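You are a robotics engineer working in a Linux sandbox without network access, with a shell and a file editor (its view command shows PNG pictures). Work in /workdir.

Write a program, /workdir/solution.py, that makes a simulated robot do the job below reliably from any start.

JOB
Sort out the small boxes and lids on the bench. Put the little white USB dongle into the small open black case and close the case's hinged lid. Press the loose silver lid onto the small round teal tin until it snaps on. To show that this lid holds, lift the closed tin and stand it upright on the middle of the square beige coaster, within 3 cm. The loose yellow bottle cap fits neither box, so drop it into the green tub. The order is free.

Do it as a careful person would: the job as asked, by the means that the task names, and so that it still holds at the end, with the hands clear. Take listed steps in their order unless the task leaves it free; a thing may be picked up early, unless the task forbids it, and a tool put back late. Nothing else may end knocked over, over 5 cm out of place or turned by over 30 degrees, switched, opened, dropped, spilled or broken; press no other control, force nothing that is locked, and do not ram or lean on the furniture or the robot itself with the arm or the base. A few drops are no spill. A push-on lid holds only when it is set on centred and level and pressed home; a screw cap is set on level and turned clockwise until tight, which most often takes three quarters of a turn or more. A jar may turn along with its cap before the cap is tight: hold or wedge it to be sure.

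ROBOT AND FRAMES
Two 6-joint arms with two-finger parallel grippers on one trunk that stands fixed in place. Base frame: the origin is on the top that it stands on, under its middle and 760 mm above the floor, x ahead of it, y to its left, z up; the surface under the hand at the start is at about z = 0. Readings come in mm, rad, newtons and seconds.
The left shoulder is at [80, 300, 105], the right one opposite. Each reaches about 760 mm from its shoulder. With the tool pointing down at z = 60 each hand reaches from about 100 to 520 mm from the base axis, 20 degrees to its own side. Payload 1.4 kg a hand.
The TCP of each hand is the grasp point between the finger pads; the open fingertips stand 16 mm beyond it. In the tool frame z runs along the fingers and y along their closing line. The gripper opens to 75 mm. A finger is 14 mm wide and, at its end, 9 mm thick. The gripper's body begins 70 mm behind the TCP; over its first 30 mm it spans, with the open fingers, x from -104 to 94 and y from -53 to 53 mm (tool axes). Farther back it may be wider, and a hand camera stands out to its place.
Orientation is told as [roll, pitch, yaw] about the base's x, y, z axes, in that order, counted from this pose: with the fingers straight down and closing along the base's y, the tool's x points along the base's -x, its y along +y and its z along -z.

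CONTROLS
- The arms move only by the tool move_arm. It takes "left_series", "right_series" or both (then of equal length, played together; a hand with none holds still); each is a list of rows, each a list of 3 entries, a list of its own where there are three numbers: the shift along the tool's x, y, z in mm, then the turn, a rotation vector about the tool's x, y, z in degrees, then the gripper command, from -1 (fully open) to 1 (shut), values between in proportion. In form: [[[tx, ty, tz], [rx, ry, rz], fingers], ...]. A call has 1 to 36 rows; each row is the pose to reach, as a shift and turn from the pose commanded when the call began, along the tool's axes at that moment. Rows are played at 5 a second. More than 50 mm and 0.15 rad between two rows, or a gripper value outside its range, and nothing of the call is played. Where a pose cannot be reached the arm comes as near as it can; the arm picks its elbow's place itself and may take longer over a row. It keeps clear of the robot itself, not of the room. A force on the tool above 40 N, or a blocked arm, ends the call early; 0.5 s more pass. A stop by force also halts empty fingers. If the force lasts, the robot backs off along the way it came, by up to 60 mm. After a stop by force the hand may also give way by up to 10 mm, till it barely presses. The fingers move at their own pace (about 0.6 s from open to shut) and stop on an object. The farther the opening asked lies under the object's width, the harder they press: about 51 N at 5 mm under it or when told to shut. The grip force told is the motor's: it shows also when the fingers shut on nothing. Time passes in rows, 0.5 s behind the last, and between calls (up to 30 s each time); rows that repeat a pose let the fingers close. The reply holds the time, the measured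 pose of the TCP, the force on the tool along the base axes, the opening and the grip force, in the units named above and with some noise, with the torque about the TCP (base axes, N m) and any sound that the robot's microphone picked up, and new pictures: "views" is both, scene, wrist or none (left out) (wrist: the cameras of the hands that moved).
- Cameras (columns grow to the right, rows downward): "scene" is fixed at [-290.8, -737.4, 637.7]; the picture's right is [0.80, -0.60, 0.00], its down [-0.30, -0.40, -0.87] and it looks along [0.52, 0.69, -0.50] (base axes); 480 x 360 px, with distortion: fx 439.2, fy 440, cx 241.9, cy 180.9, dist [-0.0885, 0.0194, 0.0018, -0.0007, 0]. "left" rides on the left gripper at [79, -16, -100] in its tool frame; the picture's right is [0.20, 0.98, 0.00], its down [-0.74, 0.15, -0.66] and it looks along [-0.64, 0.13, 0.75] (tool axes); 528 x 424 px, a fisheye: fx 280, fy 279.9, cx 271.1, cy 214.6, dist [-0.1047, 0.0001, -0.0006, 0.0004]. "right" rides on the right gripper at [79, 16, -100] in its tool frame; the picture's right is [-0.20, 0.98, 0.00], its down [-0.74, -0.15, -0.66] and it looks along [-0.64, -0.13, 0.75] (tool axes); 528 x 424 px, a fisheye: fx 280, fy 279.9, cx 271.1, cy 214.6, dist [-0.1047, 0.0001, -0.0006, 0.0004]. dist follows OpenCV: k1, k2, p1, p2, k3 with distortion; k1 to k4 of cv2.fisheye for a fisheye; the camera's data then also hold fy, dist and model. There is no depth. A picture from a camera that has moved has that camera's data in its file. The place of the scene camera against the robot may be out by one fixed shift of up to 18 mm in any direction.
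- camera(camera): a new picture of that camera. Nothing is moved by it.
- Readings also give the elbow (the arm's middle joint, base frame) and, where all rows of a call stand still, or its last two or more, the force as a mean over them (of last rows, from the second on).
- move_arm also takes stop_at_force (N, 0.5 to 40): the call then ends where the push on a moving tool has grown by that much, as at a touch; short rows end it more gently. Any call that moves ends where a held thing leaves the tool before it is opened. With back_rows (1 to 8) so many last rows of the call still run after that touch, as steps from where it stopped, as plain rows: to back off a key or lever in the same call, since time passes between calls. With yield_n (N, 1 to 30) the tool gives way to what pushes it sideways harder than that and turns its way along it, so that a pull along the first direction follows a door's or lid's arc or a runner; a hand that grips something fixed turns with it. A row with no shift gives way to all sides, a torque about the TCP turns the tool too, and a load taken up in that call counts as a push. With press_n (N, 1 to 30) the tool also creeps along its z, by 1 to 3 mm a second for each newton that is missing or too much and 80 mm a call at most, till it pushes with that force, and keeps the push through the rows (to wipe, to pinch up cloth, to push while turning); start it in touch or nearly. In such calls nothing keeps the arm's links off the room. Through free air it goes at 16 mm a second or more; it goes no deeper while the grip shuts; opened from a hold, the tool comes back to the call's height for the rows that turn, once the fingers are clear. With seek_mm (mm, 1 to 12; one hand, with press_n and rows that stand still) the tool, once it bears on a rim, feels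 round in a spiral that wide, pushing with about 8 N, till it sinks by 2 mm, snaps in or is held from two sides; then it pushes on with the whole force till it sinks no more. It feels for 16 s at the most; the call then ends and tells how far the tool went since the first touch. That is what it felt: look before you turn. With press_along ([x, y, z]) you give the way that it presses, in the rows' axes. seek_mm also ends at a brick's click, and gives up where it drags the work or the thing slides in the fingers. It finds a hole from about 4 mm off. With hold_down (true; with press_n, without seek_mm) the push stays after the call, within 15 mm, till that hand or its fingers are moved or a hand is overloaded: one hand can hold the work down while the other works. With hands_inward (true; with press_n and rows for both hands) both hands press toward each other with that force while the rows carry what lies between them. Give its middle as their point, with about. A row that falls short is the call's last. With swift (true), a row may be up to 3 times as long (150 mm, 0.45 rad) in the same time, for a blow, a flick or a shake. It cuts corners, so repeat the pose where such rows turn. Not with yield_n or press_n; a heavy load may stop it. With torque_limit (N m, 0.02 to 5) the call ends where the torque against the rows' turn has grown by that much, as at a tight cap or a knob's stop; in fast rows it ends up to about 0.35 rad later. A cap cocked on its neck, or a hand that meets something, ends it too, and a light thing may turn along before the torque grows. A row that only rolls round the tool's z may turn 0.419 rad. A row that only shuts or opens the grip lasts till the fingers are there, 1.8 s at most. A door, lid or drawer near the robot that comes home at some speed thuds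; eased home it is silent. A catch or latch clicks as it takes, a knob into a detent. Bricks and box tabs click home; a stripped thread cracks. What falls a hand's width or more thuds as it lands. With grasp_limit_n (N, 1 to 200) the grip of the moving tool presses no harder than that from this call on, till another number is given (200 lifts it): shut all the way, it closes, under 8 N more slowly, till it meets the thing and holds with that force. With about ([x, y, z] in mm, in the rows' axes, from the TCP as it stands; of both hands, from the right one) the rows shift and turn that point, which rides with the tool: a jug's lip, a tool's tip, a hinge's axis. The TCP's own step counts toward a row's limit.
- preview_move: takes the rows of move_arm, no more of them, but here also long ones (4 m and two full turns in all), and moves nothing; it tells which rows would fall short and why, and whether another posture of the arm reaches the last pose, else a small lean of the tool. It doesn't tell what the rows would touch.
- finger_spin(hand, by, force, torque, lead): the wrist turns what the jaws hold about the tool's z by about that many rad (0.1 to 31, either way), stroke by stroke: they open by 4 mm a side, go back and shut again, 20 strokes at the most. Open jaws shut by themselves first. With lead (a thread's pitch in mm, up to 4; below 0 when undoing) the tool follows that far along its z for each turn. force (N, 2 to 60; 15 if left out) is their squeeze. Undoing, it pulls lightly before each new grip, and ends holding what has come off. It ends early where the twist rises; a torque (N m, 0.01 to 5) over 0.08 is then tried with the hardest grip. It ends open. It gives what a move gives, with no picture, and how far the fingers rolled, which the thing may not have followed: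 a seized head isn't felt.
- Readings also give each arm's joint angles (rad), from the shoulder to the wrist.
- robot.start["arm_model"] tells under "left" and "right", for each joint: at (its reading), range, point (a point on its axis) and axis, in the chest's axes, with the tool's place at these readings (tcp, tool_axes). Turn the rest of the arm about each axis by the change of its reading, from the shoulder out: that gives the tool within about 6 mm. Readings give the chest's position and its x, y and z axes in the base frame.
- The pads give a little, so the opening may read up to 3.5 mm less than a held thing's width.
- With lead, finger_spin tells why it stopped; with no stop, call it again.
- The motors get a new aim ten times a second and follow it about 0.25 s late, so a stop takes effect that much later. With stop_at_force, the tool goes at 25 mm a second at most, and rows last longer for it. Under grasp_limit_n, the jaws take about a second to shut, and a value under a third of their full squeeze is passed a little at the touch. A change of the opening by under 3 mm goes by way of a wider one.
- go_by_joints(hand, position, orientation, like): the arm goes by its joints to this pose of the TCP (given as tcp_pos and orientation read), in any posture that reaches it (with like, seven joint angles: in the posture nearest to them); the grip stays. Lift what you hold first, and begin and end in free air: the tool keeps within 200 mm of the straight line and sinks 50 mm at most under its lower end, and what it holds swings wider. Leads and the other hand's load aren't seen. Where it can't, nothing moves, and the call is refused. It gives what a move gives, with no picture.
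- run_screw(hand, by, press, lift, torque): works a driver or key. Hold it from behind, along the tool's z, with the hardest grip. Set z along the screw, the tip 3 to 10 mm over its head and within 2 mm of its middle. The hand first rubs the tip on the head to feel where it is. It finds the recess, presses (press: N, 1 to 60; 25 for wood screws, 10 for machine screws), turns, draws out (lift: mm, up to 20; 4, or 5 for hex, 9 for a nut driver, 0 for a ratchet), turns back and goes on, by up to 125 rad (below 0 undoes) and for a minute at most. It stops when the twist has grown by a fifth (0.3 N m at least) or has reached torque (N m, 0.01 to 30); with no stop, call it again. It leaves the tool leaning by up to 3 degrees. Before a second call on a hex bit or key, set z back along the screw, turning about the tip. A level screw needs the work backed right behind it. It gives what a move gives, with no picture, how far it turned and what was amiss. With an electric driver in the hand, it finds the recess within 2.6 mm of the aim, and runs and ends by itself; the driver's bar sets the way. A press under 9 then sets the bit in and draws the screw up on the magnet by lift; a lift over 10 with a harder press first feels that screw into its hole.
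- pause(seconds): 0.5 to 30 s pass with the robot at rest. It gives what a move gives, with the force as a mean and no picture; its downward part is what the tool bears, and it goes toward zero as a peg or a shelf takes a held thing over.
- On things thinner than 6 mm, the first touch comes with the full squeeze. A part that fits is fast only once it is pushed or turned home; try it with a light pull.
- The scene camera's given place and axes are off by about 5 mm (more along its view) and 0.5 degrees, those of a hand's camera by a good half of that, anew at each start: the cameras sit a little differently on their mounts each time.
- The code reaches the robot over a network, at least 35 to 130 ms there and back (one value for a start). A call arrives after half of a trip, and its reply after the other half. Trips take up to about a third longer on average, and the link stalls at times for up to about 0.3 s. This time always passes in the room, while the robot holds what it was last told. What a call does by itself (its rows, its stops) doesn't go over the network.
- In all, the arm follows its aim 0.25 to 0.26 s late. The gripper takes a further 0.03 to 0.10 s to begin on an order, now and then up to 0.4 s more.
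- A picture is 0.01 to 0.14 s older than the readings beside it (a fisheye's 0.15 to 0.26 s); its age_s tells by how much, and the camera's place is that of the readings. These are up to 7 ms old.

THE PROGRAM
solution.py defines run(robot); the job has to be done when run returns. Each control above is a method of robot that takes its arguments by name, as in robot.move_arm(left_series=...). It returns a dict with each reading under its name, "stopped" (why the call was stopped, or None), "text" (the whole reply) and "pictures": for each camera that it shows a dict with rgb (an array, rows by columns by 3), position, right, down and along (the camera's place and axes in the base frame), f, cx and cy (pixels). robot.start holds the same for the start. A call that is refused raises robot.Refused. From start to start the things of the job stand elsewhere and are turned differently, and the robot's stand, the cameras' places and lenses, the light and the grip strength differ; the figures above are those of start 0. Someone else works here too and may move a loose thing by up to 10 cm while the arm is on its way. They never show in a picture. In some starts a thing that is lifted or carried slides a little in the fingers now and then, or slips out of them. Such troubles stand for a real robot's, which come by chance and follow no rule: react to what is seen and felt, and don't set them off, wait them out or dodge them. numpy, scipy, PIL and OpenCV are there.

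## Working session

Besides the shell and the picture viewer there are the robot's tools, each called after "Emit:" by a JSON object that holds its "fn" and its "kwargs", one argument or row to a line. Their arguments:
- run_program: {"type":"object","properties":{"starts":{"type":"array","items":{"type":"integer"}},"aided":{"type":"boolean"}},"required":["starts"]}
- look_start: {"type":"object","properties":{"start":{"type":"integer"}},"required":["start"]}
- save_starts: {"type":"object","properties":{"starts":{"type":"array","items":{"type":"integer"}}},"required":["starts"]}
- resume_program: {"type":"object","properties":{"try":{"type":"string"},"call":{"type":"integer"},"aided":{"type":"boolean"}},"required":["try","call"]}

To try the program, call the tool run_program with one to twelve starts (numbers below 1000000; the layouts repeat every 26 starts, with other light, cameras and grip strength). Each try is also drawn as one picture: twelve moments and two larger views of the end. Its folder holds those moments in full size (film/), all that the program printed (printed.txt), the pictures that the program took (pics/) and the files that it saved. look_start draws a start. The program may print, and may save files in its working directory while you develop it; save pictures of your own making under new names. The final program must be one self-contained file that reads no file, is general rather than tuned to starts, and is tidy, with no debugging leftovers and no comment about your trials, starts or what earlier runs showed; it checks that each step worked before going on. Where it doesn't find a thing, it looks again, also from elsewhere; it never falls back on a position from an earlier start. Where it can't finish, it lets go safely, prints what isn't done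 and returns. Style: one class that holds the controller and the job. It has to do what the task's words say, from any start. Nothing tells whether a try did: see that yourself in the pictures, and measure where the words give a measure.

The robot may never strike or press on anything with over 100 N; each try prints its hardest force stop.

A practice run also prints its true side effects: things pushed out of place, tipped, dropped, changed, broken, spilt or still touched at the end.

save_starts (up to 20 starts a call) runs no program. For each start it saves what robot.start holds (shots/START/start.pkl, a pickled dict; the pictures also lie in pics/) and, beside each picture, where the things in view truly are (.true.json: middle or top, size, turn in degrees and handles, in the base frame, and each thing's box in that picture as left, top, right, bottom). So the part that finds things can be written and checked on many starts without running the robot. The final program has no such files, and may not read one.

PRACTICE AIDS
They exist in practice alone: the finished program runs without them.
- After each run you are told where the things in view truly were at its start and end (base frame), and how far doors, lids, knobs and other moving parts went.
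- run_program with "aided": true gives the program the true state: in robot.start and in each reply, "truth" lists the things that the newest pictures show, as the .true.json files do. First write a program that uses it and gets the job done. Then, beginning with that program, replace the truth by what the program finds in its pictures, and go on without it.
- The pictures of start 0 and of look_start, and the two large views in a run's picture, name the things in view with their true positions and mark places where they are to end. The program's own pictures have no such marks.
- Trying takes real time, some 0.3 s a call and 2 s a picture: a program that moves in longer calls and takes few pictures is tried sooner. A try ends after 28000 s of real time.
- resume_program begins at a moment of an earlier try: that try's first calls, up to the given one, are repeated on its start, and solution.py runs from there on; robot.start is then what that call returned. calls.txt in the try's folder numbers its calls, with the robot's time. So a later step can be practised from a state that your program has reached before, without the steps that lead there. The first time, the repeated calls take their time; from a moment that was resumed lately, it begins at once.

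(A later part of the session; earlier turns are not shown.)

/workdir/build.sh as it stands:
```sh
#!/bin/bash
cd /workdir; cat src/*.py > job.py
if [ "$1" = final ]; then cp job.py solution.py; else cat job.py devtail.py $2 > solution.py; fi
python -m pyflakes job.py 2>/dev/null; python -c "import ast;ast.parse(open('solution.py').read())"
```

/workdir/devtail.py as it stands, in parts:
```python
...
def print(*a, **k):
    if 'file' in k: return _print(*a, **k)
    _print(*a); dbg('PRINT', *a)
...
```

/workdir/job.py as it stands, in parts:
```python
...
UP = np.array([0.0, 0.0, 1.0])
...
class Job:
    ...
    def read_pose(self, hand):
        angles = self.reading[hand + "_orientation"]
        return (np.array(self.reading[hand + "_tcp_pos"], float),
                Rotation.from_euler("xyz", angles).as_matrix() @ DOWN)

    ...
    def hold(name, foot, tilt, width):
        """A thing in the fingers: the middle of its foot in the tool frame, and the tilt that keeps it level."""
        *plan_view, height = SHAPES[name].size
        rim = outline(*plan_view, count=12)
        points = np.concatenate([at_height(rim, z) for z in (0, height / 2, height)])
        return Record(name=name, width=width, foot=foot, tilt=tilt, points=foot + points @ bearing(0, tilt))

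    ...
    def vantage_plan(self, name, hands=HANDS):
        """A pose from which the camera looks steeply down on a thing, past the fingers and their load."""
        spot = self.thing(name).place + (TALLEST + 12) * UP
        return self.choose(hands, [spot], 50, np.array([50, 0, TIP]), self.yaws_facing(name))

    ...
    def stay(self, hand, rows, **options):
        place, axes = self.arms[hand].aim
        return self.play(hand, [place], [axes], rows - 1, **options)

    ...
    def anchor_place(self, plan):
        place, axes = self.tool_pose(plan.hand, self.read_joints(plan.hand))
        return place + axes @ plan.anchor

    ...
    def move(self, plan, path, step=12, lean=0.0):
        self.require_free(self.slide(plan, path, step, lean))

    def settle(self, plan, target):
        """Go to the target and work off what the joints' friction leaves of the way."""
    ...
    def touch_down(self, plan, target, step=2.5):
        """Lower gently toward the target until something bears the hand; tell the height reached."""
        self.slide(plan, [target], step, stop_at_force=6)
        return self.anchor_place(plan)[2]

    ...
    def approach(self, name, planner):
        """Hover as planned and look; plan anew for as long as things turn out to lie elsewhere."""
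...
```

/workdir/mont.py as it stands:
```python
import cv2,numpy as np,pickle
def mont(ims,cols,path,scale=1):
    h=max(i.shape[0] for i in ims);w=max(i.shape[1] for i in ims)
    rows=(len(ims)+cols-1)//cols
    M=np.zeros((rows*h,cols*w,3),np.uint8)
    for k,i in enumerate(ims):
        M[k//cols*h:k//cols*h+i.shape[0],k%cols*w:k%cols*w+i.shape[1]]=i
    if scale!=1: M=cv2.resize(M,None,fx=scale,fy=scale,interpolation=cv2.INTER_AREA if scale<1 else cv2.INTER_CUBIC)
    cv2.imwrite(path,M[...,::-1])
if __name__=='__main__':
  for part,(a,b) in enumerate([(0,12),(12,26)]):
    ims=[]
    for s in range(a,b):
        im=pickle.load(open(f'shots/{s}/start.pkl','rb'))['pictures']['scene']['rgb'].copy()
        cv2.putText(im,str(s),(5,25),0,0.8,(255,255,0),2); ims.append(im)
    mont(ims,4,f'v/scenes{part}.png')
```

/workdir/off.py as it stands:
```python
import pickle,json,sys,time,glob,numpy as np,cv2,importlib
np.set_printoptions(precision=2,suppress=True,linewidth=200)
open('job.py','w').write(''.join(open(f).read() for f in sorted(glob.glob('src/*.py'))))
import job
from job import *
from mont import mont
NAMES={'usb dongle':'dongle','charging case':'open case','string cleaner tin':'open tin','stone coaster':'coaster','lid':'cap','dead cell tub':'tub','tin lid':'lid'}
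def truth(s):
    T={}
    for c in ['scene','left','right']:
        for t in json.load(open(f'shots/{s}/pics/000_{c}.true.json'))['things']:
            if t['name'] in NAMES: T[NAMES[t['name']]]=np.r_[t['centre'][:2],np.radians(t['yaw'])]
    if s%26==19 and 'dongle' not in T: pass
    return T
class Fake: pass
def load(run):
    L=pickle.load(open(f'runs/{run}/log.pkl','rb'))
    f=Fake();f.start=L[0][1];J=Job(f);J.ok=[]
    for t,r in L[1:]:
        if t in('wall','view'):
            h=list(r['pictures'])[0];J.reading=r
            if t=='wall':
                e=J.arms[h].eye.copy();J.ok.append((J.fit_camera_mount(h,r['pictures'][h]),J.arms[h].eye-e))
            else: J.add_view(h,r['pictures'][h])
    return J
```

```bash
cd /workdir && cat sv.py brief.py; ls runs | tail -15; ls runs/016_start63 runs/016_start63/film; grep -n "seat_lid\|measure_lid\|touch_down\|approach\|shows_tin" runs/016_start63/debug.txt | head -50
```

```text
"""python sv.py RUN i j k ... : show views of a run"""
from off import *
def state(run):
    d,log=pickle.load(open(glob.glob(f'runs/{run}*/state.pkl')[0],'rb'));J=Job.__new__(Job);J.__dict__.update(d)
    for v in J.views: v.tones=v.tones.astype(np.float32);v.clear=v.clear.astype(np.float32);v.bare=v.bare.astype(np.float32)
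    J.log=log
    return J
def img(v,gam=.7): return (255*(v.lens['rgb']/255.)**gam).astype(np.uint8)
if __name__=='__main__':
    J=state(sys.argv[1]);ims=[]
    crop=sys.argv[2]=='c'
    for i in sys.argv[2+crop:]:
        im=img(J.views[int(i)]).copy()
        if crop: im=cv2.resize(im[20:300,130:410],None,fx=1.7,fy=1.7,interpolation=cv2.INTER_CUBIC)
        cv2.putText(im,i+' #%d'%J.views[int(i)].call,(5,20),0,.6,(255,255,0));ims.append(im)
    mont(ims,4 if len(ims)>6 else 3,'v/a.png',1 if crop or len(ims)<=6 else .85)
"""python brief.py RUN : one-screen summary per try"""
import sys,glob,re
for d in sorted(glob.glob('runs/%s*'%sys.argv[1])):
    L=open(d+'/debug.txt').read().split('\n');o=[];F=0;sv=[]
    for l in L:
        m=re.search(r'search (.+) 14v.*score (\S+)',l)
        if m: sv.append(m[1].replace(' ','')[:6]+m[2][1:]);continue
        if sv and '*' not in l: o.append('['+' '.join(sv)+']');sv=[]
        m=re.search(r'F \[(.*?)\]',l)
        if m:
            f=sum(float(x)**2 for x in m[1].split())**.5
            if f>9 and 'press_till' not in l and 'touch_down' not in l: o.append('F%.0f@%s:%s'%(f,l.split()[0],l.split()[3]))
            elif 'press_till' in l: F=max(F,f)
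        if 'heard' in l: o.append(re.search(r"'heard': '?([^'}]*)",l)[1]+'@%s:%s'%(l.split()[0],l.split()[3].split('<')[0])+('/%.0fN'%F if 'press_till' in l else ''))
        if 'PRINT' in l: o.append('\n   !!'+l[5:150]+'\n  ')
        m=re.search(r'\* approach (.*): (\w)\w+ yaw \S+ tilt (\S+) merit \S+ room (\S+)',l)
        if m: a='%s:%s%s'%(m[1].split()[-1],m[2],'' if m[3] in('0','-0') else m[3]);sc=re.search(r'score (\S+)',last)[1][1:];o.append(a+sc)
        if '* search' in l: last=l
        m=re.search(r'\* measure_lid (\S+) foot \[(.*)\] tilt (\S+)',l)
        if m: x=m[2].split();o.append('(%s %s,%s,%s)'%(m[1][1:],x[0],x[2],m[3]))
        m=re.search(r'\* (shows_tin|touch_down) (\S+)',l)
        if m: o.append(m[1][0].upper()+m[2])
        m=re.search(r'\* shows_inside \w+ (\S+)',l)
        if m: o.append(m[1][:1])
        m=re.search(r'look view \d+ matches (\d+) play (.*) ',l)
        if m and (int(m[1])<40 or max(map(abs,eval(m[2])))>.3): o.append('WEAK%s'%m[1])
        if 'calibrate False' in l or 'mount False' in l: o.append(l.strip()[:30])
    print(d[5:],' '.join(o))
012_start4
013_start4
014_start52
014_start53
014_start54
014_start55
015_start53
016_start56
016_start57
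016_start58
016_start59
016_start60
016_start61
016_start62
016_start63
runs/016_start63:
calls.txt
debug.txt
film
film.png
pics
printed.txt
solution.py

runs/016_start63/film:
00_0s.png
01_27s.png
02_62s.png
03_116s.png
04_151s.png
05_200s.png
06_296s.png
07_366s.png
08_483s.png
09_624s.png
10_907s.png
11_1029s.png
48: 36 t116 r travel<approach n11  tcp [ 381.  -466.   124.6] z [-0.2 -0.1] F [-0.2  0.6  0.7] gap 75.3  
49: 37 t118 r set_fingers<approach n6  tcp [ 382.6 -468.   124.5] z [ 0.3 -0.7] F [ 3.4 -0.5  2.6] gap 50.0  
50: 38 t119 r look<approach n2 {'views': 'wrist'} tcp [ 382.6 -468.1  124.5] z [ 0.3 -0.7] F [ 3.6 -0.5  3.5] gap 50.0  
53:      * approach tub: right yaw 30 tilt 0 merit 3.25 room 35.0 end [ 341.6 -491.4  105. ] 35.3s
55: 39 t125 r travel<approach n11  tcp [ 230.3 -313.6   72.8] z [ 0.3 -0.1] F [0.6 0.3 1.1] gap 50.0  
56: 40 t126 r set_fingers<approach n6  tcp [ 229.5 -313.8   71.8] z [-0.1 -0.1] F [-1.4  0.5 -1.1] gap 51.7  
57: 41 t127 r look<approach n2 {'views': 'wrist'} tcp [ 229.5 -313.8   71.8] z [-0.1 -0.1] F [-1.9  0.8 -0.7] gap 51.7  
60:      * approach cap: right yaw -0 tilt 0 merit 3.36 room 25.6 end [ 228.3 -312.9    7.5] 15.9s
67: 47 t143 r travel<approach n14  tcp [ 344.1 -493.4  114.4] z [ 0.1 -0.1] F [ 2.3 -0.8  1.3] gap 30.3  
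68: 48 t144 r look<approach n2 {'views': 'wrist'} tcp [ 344.1 -493.4  114.4] z [ 0.1 -0.1] F [ 2.4 -2.3  1.4] gap 30.3  
71:      * approach tub: right yaw 15 tilt 0 merit 3.92 room 16.9 end [ 342.2 -494.1   48. ] 11.6s
78: 55 t157 r travel<approach n6  tcp [ 384.7 -466.   123.5] z [ 0. -0.] F [-3.2  0.4 -0.6] gap 40.2  
79: 56 t159 r set_fingers<approach n6  tcp [ 382.6 -464.   123.1] z [-0.7  0.4] F [-4.8  0.6 -0.8] gap 49.8  
80: 57 t160 r look<approach n2 {'views': 'wrist'} tcp [ 382.6 -464.   123.1] z [-0.7  0.4] F [-4.2  1.6 -1. ] gap 49.8  
83:      * approach tub: right yaw 30 tilt 0 merit 3.25 room 35.0 end [ 342.1 -492.   105. ] 9.8s
86: 59 t168 l travel<approach n13  tcp [383.9  71.3 131.8] z [ 9.5 -7. ] F [-3.7  1.7 -2. ] gap 75.4  
87: 60 t170 l set_fingers<approach n6  tcp [383.5  70.7 131.8] z [ 9.5 -7. ] F [-2.8  2.6 -1.3] gap 50.0  
88: 61 t171 l look<approach n2 {'views': 'wrist'} tcp [383.5  70.7 131.8] z [ 9.5 -7. ] F [-3.1  1.6 -1.2] gap 50.0  
91:      * approach open case: left yaw -36 tilt -12 merit 3.00 room 25.5 end [341.1  97.1 105. ] 15.4s
94: 63 t186 r travel<approach n24  tcp [102.3 -32.   70.9] z [-3.3 11.4] F [-0.6 -0.2  2.3] gap 49.9  
95: 64 t188 r set_fingers<approach n6  tcp [101.3 -32.9  69.9] z [-3.4 11.1] F [-0.1  1.   1.2] gap 49.1  
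96: 65 t189 r look<approach n2 {'views': 'wrist'} tcp [101.3 -32.9  69.9] z [-3.4 11.1] F [0.7 1.1 0.4] gap 49.1  
100: 67 t205 l travel<approach n19  tcp [104.  -36.4  72.9] z [0.1 0. ] F [-0.4 -0.7  1. ] gap 50.0  
101: 68 t206 l set_fingers<approach n6  tcp [104.6 -35.7  71.8] z [0.  0.2] F [-0.8  2.5 -0.7] gap 49.1  
102: 69 t208 l look<approach n2 {'views': 'wrist'} tcp [104.7 -36.2  72.2] z [0.1 0.1] F [-0.6  2.4  0.1] gap 49.1  
105:      * approach dongle: left yaw -73 tilt 0 merit -1.37 room -2.4 end [100.3 -33.5   6.5] 65.3s
114: 77 t232 l travel<approach n30  tcp [342.1 100.7  74.6] z [0.  0.2] F [-2.3  1.3  0.5] gap 27.4  
115: 78 t233 l look<approach n2 {'views': 'wrist'} tcp [342.2 100.7  74.6] z [0.  0.2] F [-0.6  0.5  1.6] gap 27.4  
118:      * approach open case: left yaw 75 tilt 0 merit 2.13 room 6.4 end [343.  100.3  34. ] 18.4s
125: 85 t249 l travel<approach n21  tcp [380.1  71.8 131.5] z [ 9.8 -6.6] F [-1.9  1.8 -0.8] gap 36.5  
126: 86 t251 l set_fingers<approach n6  tcp [381.   70.2 132.2] z [ 9.9 -6.7] F [-3.   2.6 -2.3] gap 49.3  
127: 87 t252 l look<approach n2 {'views': 'wrist'} tcp [381.   70.2 132.2] z [ 9.9 -6.7] F [-2.7  2.3 -1.5] gap 49.3  
130:      * approach open case: left yaw -36 tilt -12 merit 3.00 room 25.5 end [345.4  97.6 105. ] 11.2s
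132: 88 t256 l travel<approach n6  tcp [355.5  29.5 121.3] z [ 7.7 -9.1] F [-0.3  0.   1.6] gap 49.3  
133: 89 t258 l set_fingers<approach n6  tcp [355.5  29.6 121.5] z [ 7.6 -9.1] F [-2.6  2.7 -1. ] gap 0.2  
134: 90 t259 l look<approach n2 {'views': 'wrist'} tcp [355.5  29.6 121.5] z [ 7.6 -9.1] F [-2.   3.3 -0.3] gap 0.2  
137:      * approach open case: left yaw -51 tilt -12 merit 2.93 room 23.2 end [340.4 108.6  56. ] 12.2s
140: 93 t274 l touch_down<close_case n34 {'stop_at_force': 6} tcp [339.7 109.2  58. ] z [ 7.3 -9. ] F [ 2.7 -2.3  3.2] gap 0.2 stopped in row 29 (left hand): the force on the tool changed by as much as  {'heard': 'thud', 'stopped in row 29 (left hand)': "the force on the tool changed by as much as was asked; the commanded pose now lies on the row's line, as far along as the tool got"}
141:      * touch_down 47.8 6.6s
148: 97 t288 r travel<approach n19  tcp [ 327.3 -230.8   72.6] z [0.1 0.2] F [-1.6 -0.2  1.5] gap 49.1  
149: 98 t290 r set_fingers<approach n6  tcp [ 327.7 -231.7   72.5] z [0.1 0.3] F [0.1 0.8 0.6] gap 68.1  
150: 99 t291 r look<approach n2 {'views': 'wrist'} tcp [ 327.7 -231.7   72.5] z [0.1 0.3] F [ 0.2 -0.4  1.2] gap 68.1  
153:      * approach lid: right yaw 75 tilt 0 merit 3.25 room 38.0 end [ 329.2 -234.2    7.5] 15.3s
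159:104 t304 r travel<approach n11  tcp [ 185.7 -171.7  123. ] z [0.1 0.3] F [1.9 0.1 0.4] gap 47.2  
160:105 t305 r look<approach n2 {'views': 'wrist'} tcp [ 185.7 -171.7  123. ] z [0.1 0.3] F [ 1.8  0.8 -0.2] gap 47.2  
162:      * measure_lid 0.74 foot [ 3.7  0.  16.6] tilt 0.0 0.5s
164:      * approach open tin: right yaw 45 tilt 0 merit 3.30 room 34.5 end [ 147.1 -204.4  105. ] 11.0s
165:106 t312 r travel<seat_lid n20  tcp [ 146.  -203.7  119.8] z [12.6 -6.7] F [ 0.1 -0.9  1.8] gap 47.2  
166:107 t313 r look<seat_lid n2 {'views': 'wrist'} tcp [ 145.9 -203.6  119.8] z [12.6 -6.7] F [ 0.7 -0.6  0.6] gap 47.2  
168:      * measure_lid 0.83 foot [ 3.7  0.  16.1] tilt 0.0 1.6s
```

```bash
cd /workdir && for r in 016_start63 016_start60 016_start56 016_start57; do echo == $r; n=$(grep -n "look<seat_lid" runs/$r/debug.txt | head -1 | cut -d: -f1); sed -n "$((n-8)),$((n+14))p" runs/$r/debug.txt | cut -c1-170; done; tail -5 runs/016_start63/debug.txt | cut -c1-200; tail -3 runs/016_start59/debug.txt | cut -c1-200; nproc; free -g
```

```text
== 016_start63
      * pick_up lid foot [ 2.2 -0.  18.4] tilt 0.0 gap 47.2 27.1s
104 t304 r travel<approach n11  tcp [ 185.7 -171.7  123. ] z [0.1 0.3] F [1.9 0.1 0.4] gap 47.2  
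105 t305 r look<approach n2 {'views': 'wrist'} tcp [ 185.7 -171.7  123. ] z [0.1 0.3] F [ 1.8  0.8 -0.2] gap 47.2  
      * look view 26 matches 237 play [-0.03, -0.03, 0.05, 0.1, 0.07, 0.01] 4.4s
      * measure_lid 0.74 foot [ 3.7  0.  16.6] tilt 0.0 0.5s
      * search open tin 1v (8,) -> [ 147.1 -204.4    0. ] yaw 0 score 0.90 0.0s
      * approach open tin: right yaw 45 tilt 0 merit 3.30 room 34.5 end [ 147.1 -204.4  105. ] 11.0s
106 t312 r travel<seat_lid n20  tcp [ 146.  -203.7  119.8] z [12.6 -6.7] F [ 0.1 -0.9  1.8] gap 47.2  
107 t313 r look<seat_lid n2 {'views': 'wrist'} tcp [ 145.9 -203.6  119.8] z [12.6 -6.7] F [ 0.7 -0.6  0.6] gap 47.2  
      * look view 27 matches 138 play [-0.02, 0.0, 0.07, 0.14, -0.03, 0.03] 4.9s
      * measure_lid 0.83 foot [ 3.7  0.  16.1] tilt 0.0 1.6s
      * shows_tin 1.00 0.0s
108 t317 r move<seat_lid n9  tcp [ 136.6 -199.3   99.7] z [12.6 -7. ] F [1.  0.7 1.5] gap 47.2  
109 t320 r move<seat_lid n12  tcp [ 146.3 -206.2   98. ] z [12.4 -7.1] F [0.1 1.9 2.6] gap 47.2  
110 t323 r move<seat_lid n13  tcp [ 150.4 -209.1   95. ] z [-0.2  0.2] F [-0.8 -0.8 11.2] gap 47.2  
111 t325 r move<seat_lid n7  tcp [ 150.  -207.7   95.1] z [0.5 0.1] F [ 3.3 -3.  14.9] gap 47.2  
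112 t327 r touch_down<seat_lid n7 {'stop_at_force': 6} tcp [ 149.2 -207.3   94.7] z [0.3 0.6] F [-1.7 -0.5  5.5] gap 47.2 stopped in row 5 (right hand): the force on the 
      * touch_down 78.5 3.5s
113 t329 r move<seat_lid n8  tcp [ 149.6 -206.8  117.9] z [-0.1  0.6] F [-0.6 -0.1 -1.4] gap 47.2  
114 t334 r travel<approach n19  tcp [ 180.2 -170.9  123.8] z [-0.4  0.1] F [2.  0.9 0.4] gap 47.2  
115 t335 r look<approach n2 {'views': 'wrist'} tcp [ 179.9 -170.7  123.7] z [-0.4  0.1] F [1.5 1.5 0.6] gap 47.2  
      * look view 28 matches 306 play [-0.11, -0.03, 0.02, 0.05, 0.07, -0.0] 5.2s
      * measure_lid 0.72 foot [ 2.6  0.  16.8] tilt 5.9 0.7s
== 016_start60
      * pick_up lid foot [ 1.3 -0.  16.8] tilt 0.0 gap 47.0 58.9s
128 t377 r travel<approach n12  tcp [185.2  28.1 121.1] z [0.3 0.1] F [-1.  -2.5 -1.7] gap 47.0  
129 t378 r look<approach n2 {'views': 'wrist'} tcp [185.2  28.2 121.1] z [0.3 0.1] F [-0.3 -1.  -1.6] gap 47.0  
      * look view 15 matches 133 play [-0.11, 0.01, 0.03, 0.05, 0.11, -0.0] 3.8s
      * measure_lid 0.72 foot [ 3.8  0.  14.8] tilt -0.1 1.1s
      * search open tin 1v (8,) -> [139.2  13.    0. ] yaw 0 score 0.93 0.0s
      * approach open tin: right yaw 15 tilt 0 merit 3.18 room 36.8 end [139.2  13.  105. ] 11.3s
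130 t384 r travel<seat_lid n13  tcp [138.1  11.4 114.5] z [ 4.2 14. ] F [0.6 3.4 0.7] gap 47.0  
131 t385 r look<seat_lid n2 {'views': 'wrist'} tcp [138.2  11.4 114.5] z [ 4.2 14. ] F [0.7 2.7 1.8] gap 47.0  
      * look view 16 matches 162 play [-0.04, 0.07, 0.01, -0.0, 0.07, 0.07] 3.5s
      * measure_lid 0.73 foot [ 2.8  0.  16.3] tilt 1.4 1.0s
      * shows_tin 0.95 0.0s
132 t389 r move<seat_lid n9  tcp [135.5   0.2  98.8] z [ 3.8 12.9] F [-0.4  0.1  0.9] gap 47.0  
133 t392 r move<seat_lid n10  tcp [139.3  12.9  98. ] z [ 3.7 12.8] F [-0.6 -3.2 -0.9] gap 47.0  
134 t395 r move<seat_lid n14  tcp [140.4  17.8  95.4] z [-0.2 -0.9] F [-1.1 -3.3  5.4] gap 47.0  
135 t397 r move<seat_lid n7  tcp [139.4  16.7  95.2] z [-0.1 -0.6] F [-0.5 -1.   6.9] gap 47.0  
136 t398 r touch_down<seat_lid n7 {'stop_at_force': 6} tcp [139.6  17.2  95.7] z [-0.1 -0.6] F [-1.1  0.5  0.7] gap 47.0 stopped in row 3 (right hand): the force on the t
      * touch_down 79.5 2.9s
137 t400 r move<seat_lid n8  tcp [139.6  15.8 119.4] z [-0.2 -1.2] F [-0.2 -2.2 -1.2] gap 47.0  
138 t403 r travel<approach n6  tcp [150.2  55.4 132.5] z [ 3.2 10.9] F [-0.2  1.2 -0.6] gap 47.0  
139 t404 r look<approach n2 {'views': 'wrist'} tcp [150.2  55.4 133.2] z [ 3.2 11. ] F [0.4 2.1 0. ] gap 47.0  
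      * look view 17 matches 207 play [0.03, 0.03, 0.05, 0.05, 0.09, -0.04] 3.5s
      * measure_lid 0.71 foot [ 2.7  0.  16.2] tilt 2.0 0.8s
== 016_start56
      * pick_up lid foot [ 2.  -0.  17.3] tilt 0.0 gap 47.5 33.4s
 99 t275 r travel<approach n10  tcp [ 247.5 -148.7  120.1] z [0.1 0.2] F [ 0.8 -0.7 -1.3] gap 47.5  
100 t276 r look<approach n2 {'views': 'wrist'} tcp [ 247.5 -148.7  120.1] z [0.1 0.2] F [ 0.5 -0.5 -1. ] gap 47.5  
      * look view 25 matches 145 play [-0.1, 0.06, 0.02, -0.06, 0.06, 0.0] 4.1s
      * measure_lid 0.84 foot [ 1.9  0.  16.1] tilt 0.6 0.6s
      * search open tin 1v (8,) -> [ 204.3 -171.     0. ] yaw 0 score 0.96 0.0s
      * approach open tin: right yaw 30 tilt 0 merit 3.30 room 36.8 end [ 204.3 -171.   105. ] 8.6s
101 t280 r travel<seat_lid n6  tcp [ 202.1 -173.9  117.4] z [12.1  7.4] F [1.7 1.5 2. ] gap 47.5  
102 t281 r look<seat_lid n2 {'views': 'wrist'} tcp [ 202.1 -173.9  117.4] z [12.1  7.4] F [1.6 1.2 1.2] gap 47.5  
      * look view 26 matches 221 play [-0.02, -0.0, -0.04, 0.0, 0.05, 0.02] 4.2s
      * measure_lid 0.75 foot [ 2.3  0.  15.6] tilt -0.0 0.7s
      * shows_tin 0.99 0.0s
103 t285 r move<seat_lid n9  tcp [ 193.4 -178.5   98.5] z [12.8  7.2] F [1.  0.1 1.6] gap 47.5  
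104 t288 r move<seat_lid n10  tcp [ 204.  -173.9   96.7] z [12.6  6.9] F [-1.9 -0.9 -1.3] gap 47.5  
105 t291 r move<seat_lid n14  tcp [ 209.3 -170.7   91.4] z [ 0.2 -0.1] F [-2.5 -1.6 -0.4] gap 47.5  
106 t293 r move<seat_lid n6  tcp [ 207.4 -171.6   91.3] z [ 0.3 -0.1] F [1.1 0.8 0.5] gap 47.5  
107 t295 r touch_down<seat_lid n6 {'stop_at_force': 6} tcp [ 207.1 -172.    87.8] z [ 0.2 -0. ] F [ 0.  -0.4  1.4] gap 47.5 stopped in row 5 (right hand): the force on th
      * touch_down 72.2 3.1s
108 t296 r press_till_snap<cap_tin n3  tcp [ 207.7 -172.4   87.1] z [ 0.1 -0.2] F [-1.   0.   5.7] gap 47.5  
109 t297 r press_till_snap<cap_tin n3  tcp [ 207.7 -172.4   87.1] z [ 0.1 -0.2] F [-1.2  0.1  6.7] gap 47.5  
110 t298 r press_till_snap<cap_tin n3  tcp [ 207.4 -172.1   86.8] z [-0.  -0.3] F [ 1.7  0.6 10.9] gap 47.5  
111 t300 r press_till_snap<cap_tin n3  tcp [ 207.9 -171.3   85.9] z [ 0.1 -0.1] F [1.1 0.8 9.9] gap 47.5  {'heard': 'snap'}
112 t301 r press_till_snap<cap_tin n3  tcp [ 207.3 -171.6   87. ] z [ 0.1 -0. ] F [-1.7 -0.5 -0.9] gap 47.5  
== 016_start57
      * pick_up lid foot [ 4.9 -0.  19.3] tilt -12.0 gap 46.9 36.3s
100 t280 r travel<approach n11  tcp [279.9  39.4 119.3] z [ 0.5 -0.2] F [-1.5 -3.6 -1.1] gap 46.9  
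101 t281 r look<approach n2 {'views': 'wrist'} tcp [279.9  39.4 119.3] z [ 0.5 -0.2] F [-2.5 -2.6 -1.5] gap 46.9  
      * look view 25 matches 136 play [-0.1, -0.02, -0.03, 0.1, 0.02, -0.01] 4.1s
      * measure_lid 0.68 foot [ 5.9  0.  18.8] tilt -13.1 0.7s
      * search open tin 1v (8,) -> [253.1  80.6   0. ] yaw 0 score 0.94 0.0s
      * approach open tin: right yaw -60 tilt 0 merit 2.82 room 36.8 end [253.1  80.6 105. ] 9.3s
102 t288 r travel<seat_lid n22  tcp [253.9  76.8 115.1] z [13.5 22.7] F [1.9 2.5 0.4] gap 46.9  
103 t289 r look<seat_lid n2 {'views': 'wrist'} tcp [253.9  76.8 115.1] z [13.5 22.7] F [1.8 3.2 1.4] gap 46.9  
      * look view 26 matches 125 play [-0.07, 0.04, 0.03, -0.03, 0.07, -0.03] 3.0s
      * measure_lid 0.76 foot [ 6.   0.  18.1] tilt -12.7 0.6s
      * shows_tin 0.99 0.0s
104 t293 r move<seat_lid n9  tcp [249.8  68.   97.9] z [13.5 22.6] F [1.1 2.7 1.8] gap 46.9  
105 t296 r move<seat_lid n11  tcp [256.   81.8  98.9] z [13.7 23.1] F [-1.8 -3.  -1.1] gap 46.9  
106 t299 r move<seat_lid n14  tcp [259.9  86.1  92. ] z [ 7.  10.9] F [-3.1 -4.3 -1.5] gap 46.9  
107 t301 r move<seat_lid n7  tcp [259.   85.8  90.3] z [ 6.9 11.3] F [2.6 2.8 3.7] gap 46.9  
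108 t302 r touch_down<seat_lid n7 {'stop_at_force': 6} tcp [260.7  85.2  90.7] z [ 7.1 11.4] F [-1.2 -1.1  1.6] gap 46.9 stopped in row 3 (right hand): the force on the t
      * touch_down 71.7 2.9s
109 t303 r press_till_snap<cap_tin n3  tcp [260.1  85.8  88.7] z [ 7.  11.4] F [ 1.   2.7 10.4] gap 46.9  {'heard': 'snap'}
110 t305 r press_till_snap<cap_tin n3  tcp [260.3  84.9  89.6] z [ 6.9 11.3] F [2.4 4.3 2.2] gap 46.9  
111 t306 r set_fingers<cap_tin n6  tcp [260.3  84.9  89.6] z [ 6.9 11.3] F [0.6 1.9 0.3] gap 68.2  
112 t308 r move<cap_tin n6  tcp [256.9  82.7 120.3] z [ 6.7 10.8] F [2.  1.6 1.8] gap 68.2  
113 t314 r travel<park n17  tcp [ 275.8 -377.9  160.5] z [ 2.1 -1.2] F [ 1.8 -1.5  1.5] gap 68.2  
      * search open case 14v () -> [ 330.7 -494.6    0. ] yaw 94 score 0.41 5.8s
      * search shut case 14v () -> [345.1  98.8   0. ] yaw 9 score 0.67 2.9s
      * search open tin 14v () -> [357.8 495.2   0. ] yaw 0 score 0.40 1.8s
      * search closed tin 14v () -> [351.5 494.1   0. ] yaw 0 score 0.49 1.7s
      * search lid 14v () -> [255.1  12.4   0. ] yaw 0 score 0.97 2.7s
      * search lid 14v () -> [ 218.4 -428.6    0. ] yaw 0 score 0.40 1.7s
      * search cap 14v () -> [ 227.  -431.6    0. ] yaw 0 score 0.88 1.8s
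      * search dongle 14v () -> [255.9  -2.3   0. ] yaw 121 score 0.81 3.1s
2
               total        used        free      shared  buff/cache   available
Mem:               3           0           3           0           0           3
Swap:              0           0           0
```

```bash
cd /workdir && python -c "import mujoco" 2>&1 | tail -1; grep -l seek runs/*/solution.py | head -20; for f in runs/0*/debug.txt; do grep -H "seek" $f | cut -c1-420; done | head -20; cat x2.py; cat shots/4/pics/*scene.true.json | head -c 1800
```

```text
RESUME=('010_start4',35)
SOFT=np.array([2,2.1,2.6,30,30,30])*1e-3
def press(J,plan,forces):
    h=plan.hand;q0=J.aimed_joints(h);tcp,_,P,A=J.chain(h,J.read_joints(h));ax=J.tool_pose(h,J.read_joints(h))[1]
    tau=np.cross(A,tcp+ax@plan.anchor-P)@-UP/1000
    for f in forces:
        a,b,_,_=J.chain(h,q0+(SOFT+J.arms[h].flaws[6:12])*tau*f)
        st=J.play(h,[a],[b],2)
        dbg('   press',f,J.anchor_place(plan)-J.things['tin'].place,J.reading[h+'_mean force'],[l for l in J.reading['text'].split('\n') if 'sound' in l or 'click' in l or 'hear' in l])
        if st: break
    a,b,_,_=J.chain(h,q0);J.play(h,[a],[b],2)
def EXPERIMENT(J):
    h='right';arm=J.arms[h]
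    for n in('lid','tin'): J.things[n]=J.search(n,J.views,J.things[n].place,20)
    p=J.approach("lid", lambda: J.grasp_plan("lid", 8, 68, ["right"], tilts=[0]), 68)
    J.grasp(p,'lid',8,48);del J.things['lid'];J.look(h)
    def planner():
        return J.choose([h],[J.things['tin'].place+100*UP],60,anchor=arm.held.foot+(50,0,0),tilts=[0],ignore=['tin'])
    p=J.approach('tin',planner);p.anchor=arm.held.foot
    m=J.things['tin'].place;near=p.axes[:,0];L=np.radians(-15)
    def at(t): dbg('   ',t,(J.anchor_place(p)-m)@p.axes*(1,1,-1),J.reading[h+'_mean force'])
    J.slide(p,[m+8*near+100*UP],leans=L);at('hover')
    J.slide(p,[m+8*near+80.5*UP],4,leans=L);at('down');J.look(h)
    J.slide(p,[m-2*near+80.5*UP],2,leans=L);at('across');J.look(h)
    J.slide(p,[m-2.8*near+74.4*UP],2);at('level');J.look(h)
    J.slide(p,[m+73*UP],2);at('centre')
    press(J,p,[3,6,9,12,15,18,21,24,27,30,33]);at('after');J.look(h)
    J.slide(p,[m+90*UP],4);J.look(h)
{"time_s": 0.0, "things": [{"name": "usb dongle", "centre": [186.0, 25.0, 4.0], "size": [29.0, 14.0, 8.0], "yaw": -149.0, "tilt": 0, "foot_top_z": [0.0, 8.0], "box": [167, 202, 175, 211]}, {"name": "charging case", "centre": [317.0, 216.0, 15.0], "size": [66.0, 58.0, 30.0], "yaw": 179.0, "tilt": 0, "foot_top_z": [0.0, 30.0], "box": [144, 147, 172, 167]}, {"name": "charging case lid", "centre": [317.0, 177.0, 58.0], "handles": [[317.0, 172.0, 87.0]], "moves": "turns", "axis": [1.0, -0.01, 0.0], "pivot": [317.0, 187.0, 30.0], "now": 100.0, "shut_open": [0.0, 100.0], "box": [156, 137, 176, 161]}, {"name": "string cleaner tin", "centre": [212.0, -178.0, 39.0], "size": [46.0, 46.0, 78.0], "yaw": 117.0, "tilt": 0, "foot_top_z": [0.0, 78.0], "box": [227, 205, 243, 237]}, {"name": "stone coaster", "centre": [287.0, 1.0, 6.0], "size": [102.0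, 102.0, 11.0], "yaw": -154.0, "tilt": 0, "foot_top_z": [0.0, 11.0], "box": [181, 177, 227, 206]}, {"name": "lid", "centre": [250.0, -310.0, 7.0], "size": [32.0, 32.0, 13.0], "yaw": 0.0, "tilt": 0, "foot_top_z": [0.0, 13.0], "box": [285, 244, 299, 257]}, {"name": "dead cell tub", "centre": [276.0, -491.0, 35.0], "size": [110.0, 110.0, 70.0], "yaw": -122.0, "tilt": 0, "foot_top_z": [0.0, 70.0], "box": [334, 237, 410, 308]}, {"name": "tin lid", "centre": [350.0, -230.0, 6.0], "size": [48.0, 48.0, 12.0], "yaw": 0.0, "tilt": 0, "foot_top_z": [0.0, 13.0], "box": [278, 206, 297, 223]}, {"name": "headphones", "centre": [270.0, 430.0, 37.0], "size": [165.0, 183.0, 73.0], "yaw": 80.0, "tilt": 0, "foot_top_z": [0.0, 73.0], "handles": [[186.0, 445.0, 17.0]], "box": [85, 111, 138, 157]}, {"name": "pen pot", "centre": [380.0, 590.0, 49.0], "size": [80.0, 80.0, 98.0], "yaw": 0.0, "tilt": 0, "foot_top_z": [0.0, 98.0], "box": [90, 87, 112, 122]}, {"name": "m
```

```bash
cd /workdir && ls runs/012_start4 runs/013_start4; cut -c1-200 runs/013_start4/debug.txt | tail -32; cat off.py
```

```text
runs/012_start4:
calls.txt
debug.txt
film
film.png
pics
printed.txt
solution.py
state.pkl

runs/013_start4:
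calls.txt
debug.txt
film
film.png
pics
printed.txt
solution.py
state.pkl
      * look view 19 matches 269 play [0.1, -0.02, -0.03, 0.01, 0.01, -0.0] 3.9s
 55 t126 r slide<EXPERIMENT<run n5  tcp [ 206.9 -170.4   91.7] z [ 0.2 -0.2] F [3.2 1.1 0.5] gap 47.3  
    centre [-0.9 -0.5 73.1] [2.4, 1.22, 0.83]
 56 t127 r press<EXPERIMENT<run<<module> n3  tcp [ 207.1 -170.    91.2] z [ 0.2 -0.2] F [0.1 0.8 1.4] gap 47.3  
   press 3 [ 1.2  0.4 72.7] [0.35, -0.19, 1.18] []
 57 t128 r press<EXPERIMENT<run<<module> n3  tcp [ 207.9 -170.2   90.8] z [ 0.2 -0.2] F [-0.4 -1.1  0.4] gap 47.3  
   press 6 [ 2.   0.2 72.2] [-0.53, -0.45, 0.91] []
 58 t129 r press<EXPERIMENT<run<<module> n3  tcp [ 207.4 -171.1   89.4] z [ 0.1 -0.3] F [-0.8  0.2  1. ] gap 47.3  
   press 9 [ 1.5 -0.7 70.9] [-0.47, 0.22, 1.5] []
 59 t131 r press<EXPERIMENT<run<<module> n3  tcp [ 207.6 -170.8   87.9] z [ 0.4 -0.2] F [1.6 1.6 0.6] gap 47.3  
   press 12 [ 1.7 -0.4 69.4] [1.4, 1.2, 0.66] []
 60 t132 r press<EXPERIMENT<run<<module> n3  tcp [ 207.9 -170.5   87.6] z [ 0.4 -0.1] F [-0.9  1.6  1.2] gap 47.3  
   press 15 [ 2.1 -0.1 69. ] [0.3, 0.51, 1.17] []
 61 t133 r press<EXPERIMENT<run<<module> n3  tcp [ 207.8 -170.6   86.7] z [ 0.4 -0.2] F [ 0.5 -0.7  4.4] gap 47.3  
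   press 18 [ 2.  -0.2 68.2] [-0.39, -0.31, 4.32] []
 62 t134 r press<EXPERIMENT<run<<module> n3  tcp [ 207.4 -170.9   86.3] z [ 0.3 -0.3] F [-0.3  0.3  9.4] gap 47.3  
   press 21 [ 1.6 -0.6 67.8] [1.07, 0.96, 9.34] []
 63 t135 r press<EXPERIMENT<run<<module> n3  tcp [ 207.4 -170.9   86.3] z [ 0.3 -0.3] F [0.8 0.  8.9] gap 47.3  
   press 24 [ 1.6 -0.6 67.8] [1.25, 1.05, 9.58] []
 64 t136 r press<EXPERIMENT<run<<module> n3  tcp [ 207.5 -170.4   85.4] z [ 0.2 -0.2] F [ 0.9 -0.8 10.6] gap 47.3  {'heard': 'snap'}
   press 27 [ 1.6 -0.1 66.9] [0.27, -0.05, 9.83] ['heard: snap']
 65 t138 r press<EXPERIMENT<run<<module> n3  tcp [ 207.1 -170.    85.4] z [ 0.2 -0.2] F [ 0.4  0.5 11. ] gap 47.3  
   press 30 [ 1.2  0.4 66.9] [0.77, 0.28, 10.49] []
 66 t139 r press<EXPERIMENT<run<<module> n3  tcp [ 207.5 -170.5   85.2] z [ 0.1 -0.2] F [ 0.   0.  16.5] gap 47.3  
   press 33 [ 1.6 -0.1 66.7] [-0.1, 0.25, 16.29] []
 67 t140 r press<EXPERIMENT<run<<module> n3  tcp [ 207.4 -169.3   91.1] z [0.4 0.1] F [-2.  -1.4 -2.1] gap 47.3  
    after [-2.   0.2 72.6] [-0.47, -0.54, -2.21]
 68 t141 r photograph<look n2 {'views': 'wrist'} tcp [ 207.4 -169.3   91.1] z [0.4 0.1] F [ 0.7  0.2 -0.2] gap 47.3  
      * look view 20 matches 341 play [-0.1, -0.02, 0.02, -0.05, 0.07, -0.0] 4.5s
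 69 t145 r slide<EXPERIMENT<run n8  tcp [ 206.6 -170.   106.3] z [0.3 0. ] F [ 1.  -0.1 -1.6] gap 47.3  
 70 t146 r photograph<look n2 {'views': 'wrist'} tcp [ 206.6 -170.   106.3] z [0.3 0. ] F [ 0.9  0.7 -2.3] gap 47.3  
      * look view 21 matches 386 play [-0.04, -0.01, 0.01, -0.09, 0.07, -0.01] 4.9s
import pickle,json,sys,time,glob,numpy as np,cv2,importlib
np.set_printoptions(precision=2,suppress=True,linewidth=200)
open('job.py','w').write(''.join(open(f).read() for f in sorted(glob.glob('src/*.py'))))
import job
from job import *
from mont import mont
NAMES={'usb dongle':'dongle','charging case':'open case','string cleaner tin':'open tin','stone coaster':'coaster','lid':'cap','dead cell tub':'tub','tin lid':'lid'}
def truth(s):
    T={}
    for c in ['scene','left','right']:
        for t in json.load(open(f'shots/{s}/pics/000_{c}.true.json'))['things']:
            if t['name'] in NAMES: T[NAMES[t['name']]]=np.r_[t['centre'][:2],np.radians(t['yaw'])]
    if s%26==19 and 'dongle' not in T: pass
    return T
class Fake: pass
def load(run):
    L=pickle.load(open(f'runs/{run}/log.pkl','rb'))
    f=Fake();f.start=L[0][1];J=Job(f);J.ok=[]
    for t,r in L[1:]:
        if t in('wall','view'):
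            h=list(r['pictures'])[0];J.reading=r
            if t=='wall':
                e=J.arms[h].eye.copy();J.ok.append((J.fit_camera_mount(h,r['pictures'][h]),J.arms[h].eye-e))
            else: J.add_view(h,r['pictures'][h])
    return J
```

```bash
cd /workdir && ls runs/016_start63/pics | tr '\n' ' ' | head -c 1500; cat mont.py; n=$(grep -n "look<seat_lid" runs/016_start63/debug.txt | head -1 | cut -d: -f1); sed -n "$((n+12)),$((n+22))p" runs/016_start63/debug.txt | cut -c1-170; head -c 600 runs/016_start63/calls.txt
```

```text
000_left.json 000_left.png 000_right.json 000_right.png 000_scene.json 000_scene.png 002_right.json 002_right.png 005_left.json 005_left.png 009_right.json 009_right.png 011_right.json 011_right.png 014_right.json 014_right.png 016_right.json 016_right.png 020_right.json 020_right.png 023_right.json 023_right.png 026_right.json 026_right.png 029_left.json 029_left.png 032_left.json 032_left.png 035_left.json 035_left.png 037_left.json 037_left.png 041_left.json 041_left.png 044_left.json 044_left.png 047_left.json 047_left.png 052_right.json 052_right.png 056_right.json 056_right.png 065_right.json 065_right.png 076_right.json 076_right.png 081_left.json 081_left.png 086_right.json 086_right.png 091_left.json 091_left.png 102_left.json 102_left.png 112_left.json 112_left.png 115_left.json 115_left.png 121_left.json 121_left.png 126_right.json 126_right.png 133_right.json 133_right.png 136_right.json 136_right.png 145_right.json 145_right.png 156_right.json 156_right.png 158_right.json 158_right.png 161_right.json 161_right.png 163_right.json 163_right.png 165_right.json 165_right.png 167_right.json 167_right.png 170_right.json 170_right.png 173_left.json 173_left.png 175_left.json 175_left.png 177_left.json 177_left.png 179_left.json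 179_left.png 182_left.json 182_left.png 184_left.json 184_left.png 186_left.json 186_left.png 190_right.json 190_right.png 192_right.json 192_right.png 194_right.json 194_right.png 196_right.json 196_right.png 198_right.json 198_right.png 201_rigimport cv2,numpy as np,pickle
def mont(ims,cols,path,scale=1):
    h=max(i.shape[0] for i in ims);w=max(i.shape[1] for i in ims)
    rows=(len(ims)+cols-1)//cols
    M=np.zeros((rows*h,cols*w,3),np.uint8)
    for k,i in enumerate(ims):
        M[k//cols*h:k//cols*h+i.shape[0],k%cols*w:k%cols*w+i.shape[1]]=i
    if scale!=1: M=cv2.resize(M,None,fx=scale,fy=scale,interpolation=cv2.INTER_AREA if scale<1 else cv2.INTER_CUBIC)
    cv2.imwrite(path,M[...,::-1])
if __name__=='__main__':
  for part,(a,b) in enumerate([(0,12),(12,26)]):
    ims=[]
    for s in range(a,b):
        im=pickle.load(open(f'shots/{s}/start.pkl','rb'))['pictures']['scene']['rgb'].copy()
        cv2.putText(im,str(s),(5,25),0,0.8,(255,255,0),2); ims.append(im)
    mont(ims,4,f'v/scenes{part}.png')
115 t335 r look<approach n2 {'views': 'wrist'} tcp [ 179.9 -170.7  123.7] z [-0.4  0.1] F [1.5 1.5 0.6] gap 47.2  
      * look view 28 matches 306 play [-0.11, -0.03, 0.02, 0.05, 0.07, -0.0] 5.2s
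      * measure_lid 0.72 foot [ 2.6  0.  16.8] tilt 5.9 0.7s
      * search open tin 1v (8,) -> [ 150.  -209.6    0. ] yaw 0 score 0.28 0.0s
      * search open tin 1v (130,) -> [ 173.9 -208.6    0. ] yaw 0 score 0.43 0.0s
PRINT Setback: the open tin is not where it was
116 t341 r travel<recover n13  tcp [257.2  16.9  50.5] z [-3.6 -3.8] F [-3.2 -4.5 -0.5] gap 47.2  
117 t342 r move<stand_down n5  tcp [258.1  17.4  31. ] z [-3.7 -4. ] F [0.5 0.5 1.4] gap 47.2  
118 t344 r touch_down<stand_down n8 {'stop_at_force': 6} tcp [256.8  16.5  18.3] z [-3.8 -4.2] F [-1.9 -1.5  0. ] gap 47.2  
      * touch_down 1.8 4.0s
119 t346 r set_fingers<stand_down n6  tcp [256.4  16.1  18. ] z [-3.9 -4.3] F [1.1 1.2 0.7] gap 67.6  
1 2.9 s move_arm
2 3.9 s move_arm
3 6.8 s move_arm
4 7.8 s move_arm
5 10.8 s move_arm
6 14.0 s move_arm
7 15.0 s move_arm
8 17.7 s move_arm
9 18.7 s move_arm
10 21.5 s move_arm
11 22.5 s move_arm
12 25.7 s move_arm
13 26.7 s move_arm
14 32.9 s move_arm
15 33.9 s move_arm
16 39.2 s move_arm
17 40.2 s move_arm
18 45.0 s move_arm
19 46.0 s move_arm
20 48.0 s move_arm
21 49.6 s move_arm
22 50.6 s move_arm
23 53.2 s move_arm
24 54.2 s move_arm
25 57.0 s move_arm
26 58.0 s move_arm
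27 61.2 s move_arm
28 62.2 s move_arm
29 68.3 s move_arm
30 69.2 s move_arm
31 74.4 s move_arm
32 75.3 s move_arm
33 80
```

```bash
cd /workdir && python -c "
from mont import *
ims=[cv2.imread('runs/016_start63/pics/%s.png'%n)[...,::-1] for n in ('133_right','136_right','145_right')]
ims=[(255*(i/255.)**.7).astype(np.uint8) for i in ims]
mont(ims,3,'v/a.png')"
```

```text
(no output)
```

View /workdir/v/a.png

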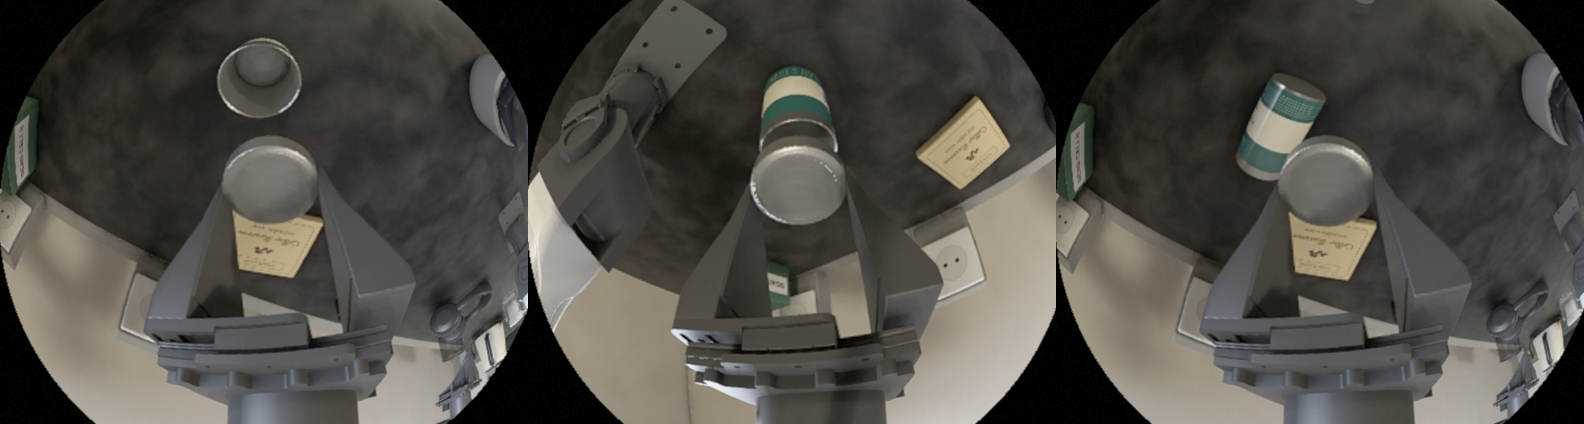

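```bash
cd /workdir && cat > x4.py <<'EOF'
RESUME=('016_start56',100)
def EXPERIMENT(J):
    h='right';arm=J.arms[h];arm.opening=0
    arm.held=J.hold('lid',np.array([2,0,16.]),0.0,48)
    def rel(p,m): return (J.anchor_place(p)-m)@p.axes*(1,1,-1)
    def ready():
        v=J.approach('open tin',lambda:J.vantage_plan('open tin',[h]))
        m=J.things['open tin'].place
        p=Record(**vars(v));p.anchor=arm.held.foot
        return p,m
    for a,b in [(0,0),(0,1),(0,-1),(1,0),(-1,0),(0,2),(0,-2),(2,0),(-2,0)]:
        p,m=ready();o=m+a*p.axes[:,0]*(1,1,0)+b*p.axes[:,1]
        J.move(p,[o+90*UP]);J.settle(p,o+81*UP);r0=rel(p,m)
        z=J.touch_down(p,o+72*UP,1.5)
        print('straight',a,b,'tin',m[:2],'foot',arm.held.foot,'tilt %.1f'%np.degrees(arm.held.tilt),'above',r0,'end',rel(p,m),J.reading['right_wrist_force'])
        J.move(p,[o+90*UP],3)
    for a,b in [(0,2.5),(2.5,0)]:
        p,m=ready();o=m+a*p.axes[:,0]*(1,1,0)+b*p.axes[:,1]
        J.move(p,[o+90*UP]);J.settle(p,o+81*UP);r0=rel(p,m)
        z=J.touch_down(p,o+74*UP,1.5);r1=rel(p,m)
        J.stay(h,3,press_n=3,seek_mm=4)
        print('seek',a,b,'tin',m[:2],'above',r0,'touch',r1,'end',rel(p,m),J.reading['text'][-700:])
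        arm.aim=J.read_pose(h)
        J.move(p,[J.anchor_place(p)+18*UP],3)
    p,m=ready();print(m)
EOF
./build.sh dev x4.py
```

```text
(no output)
```

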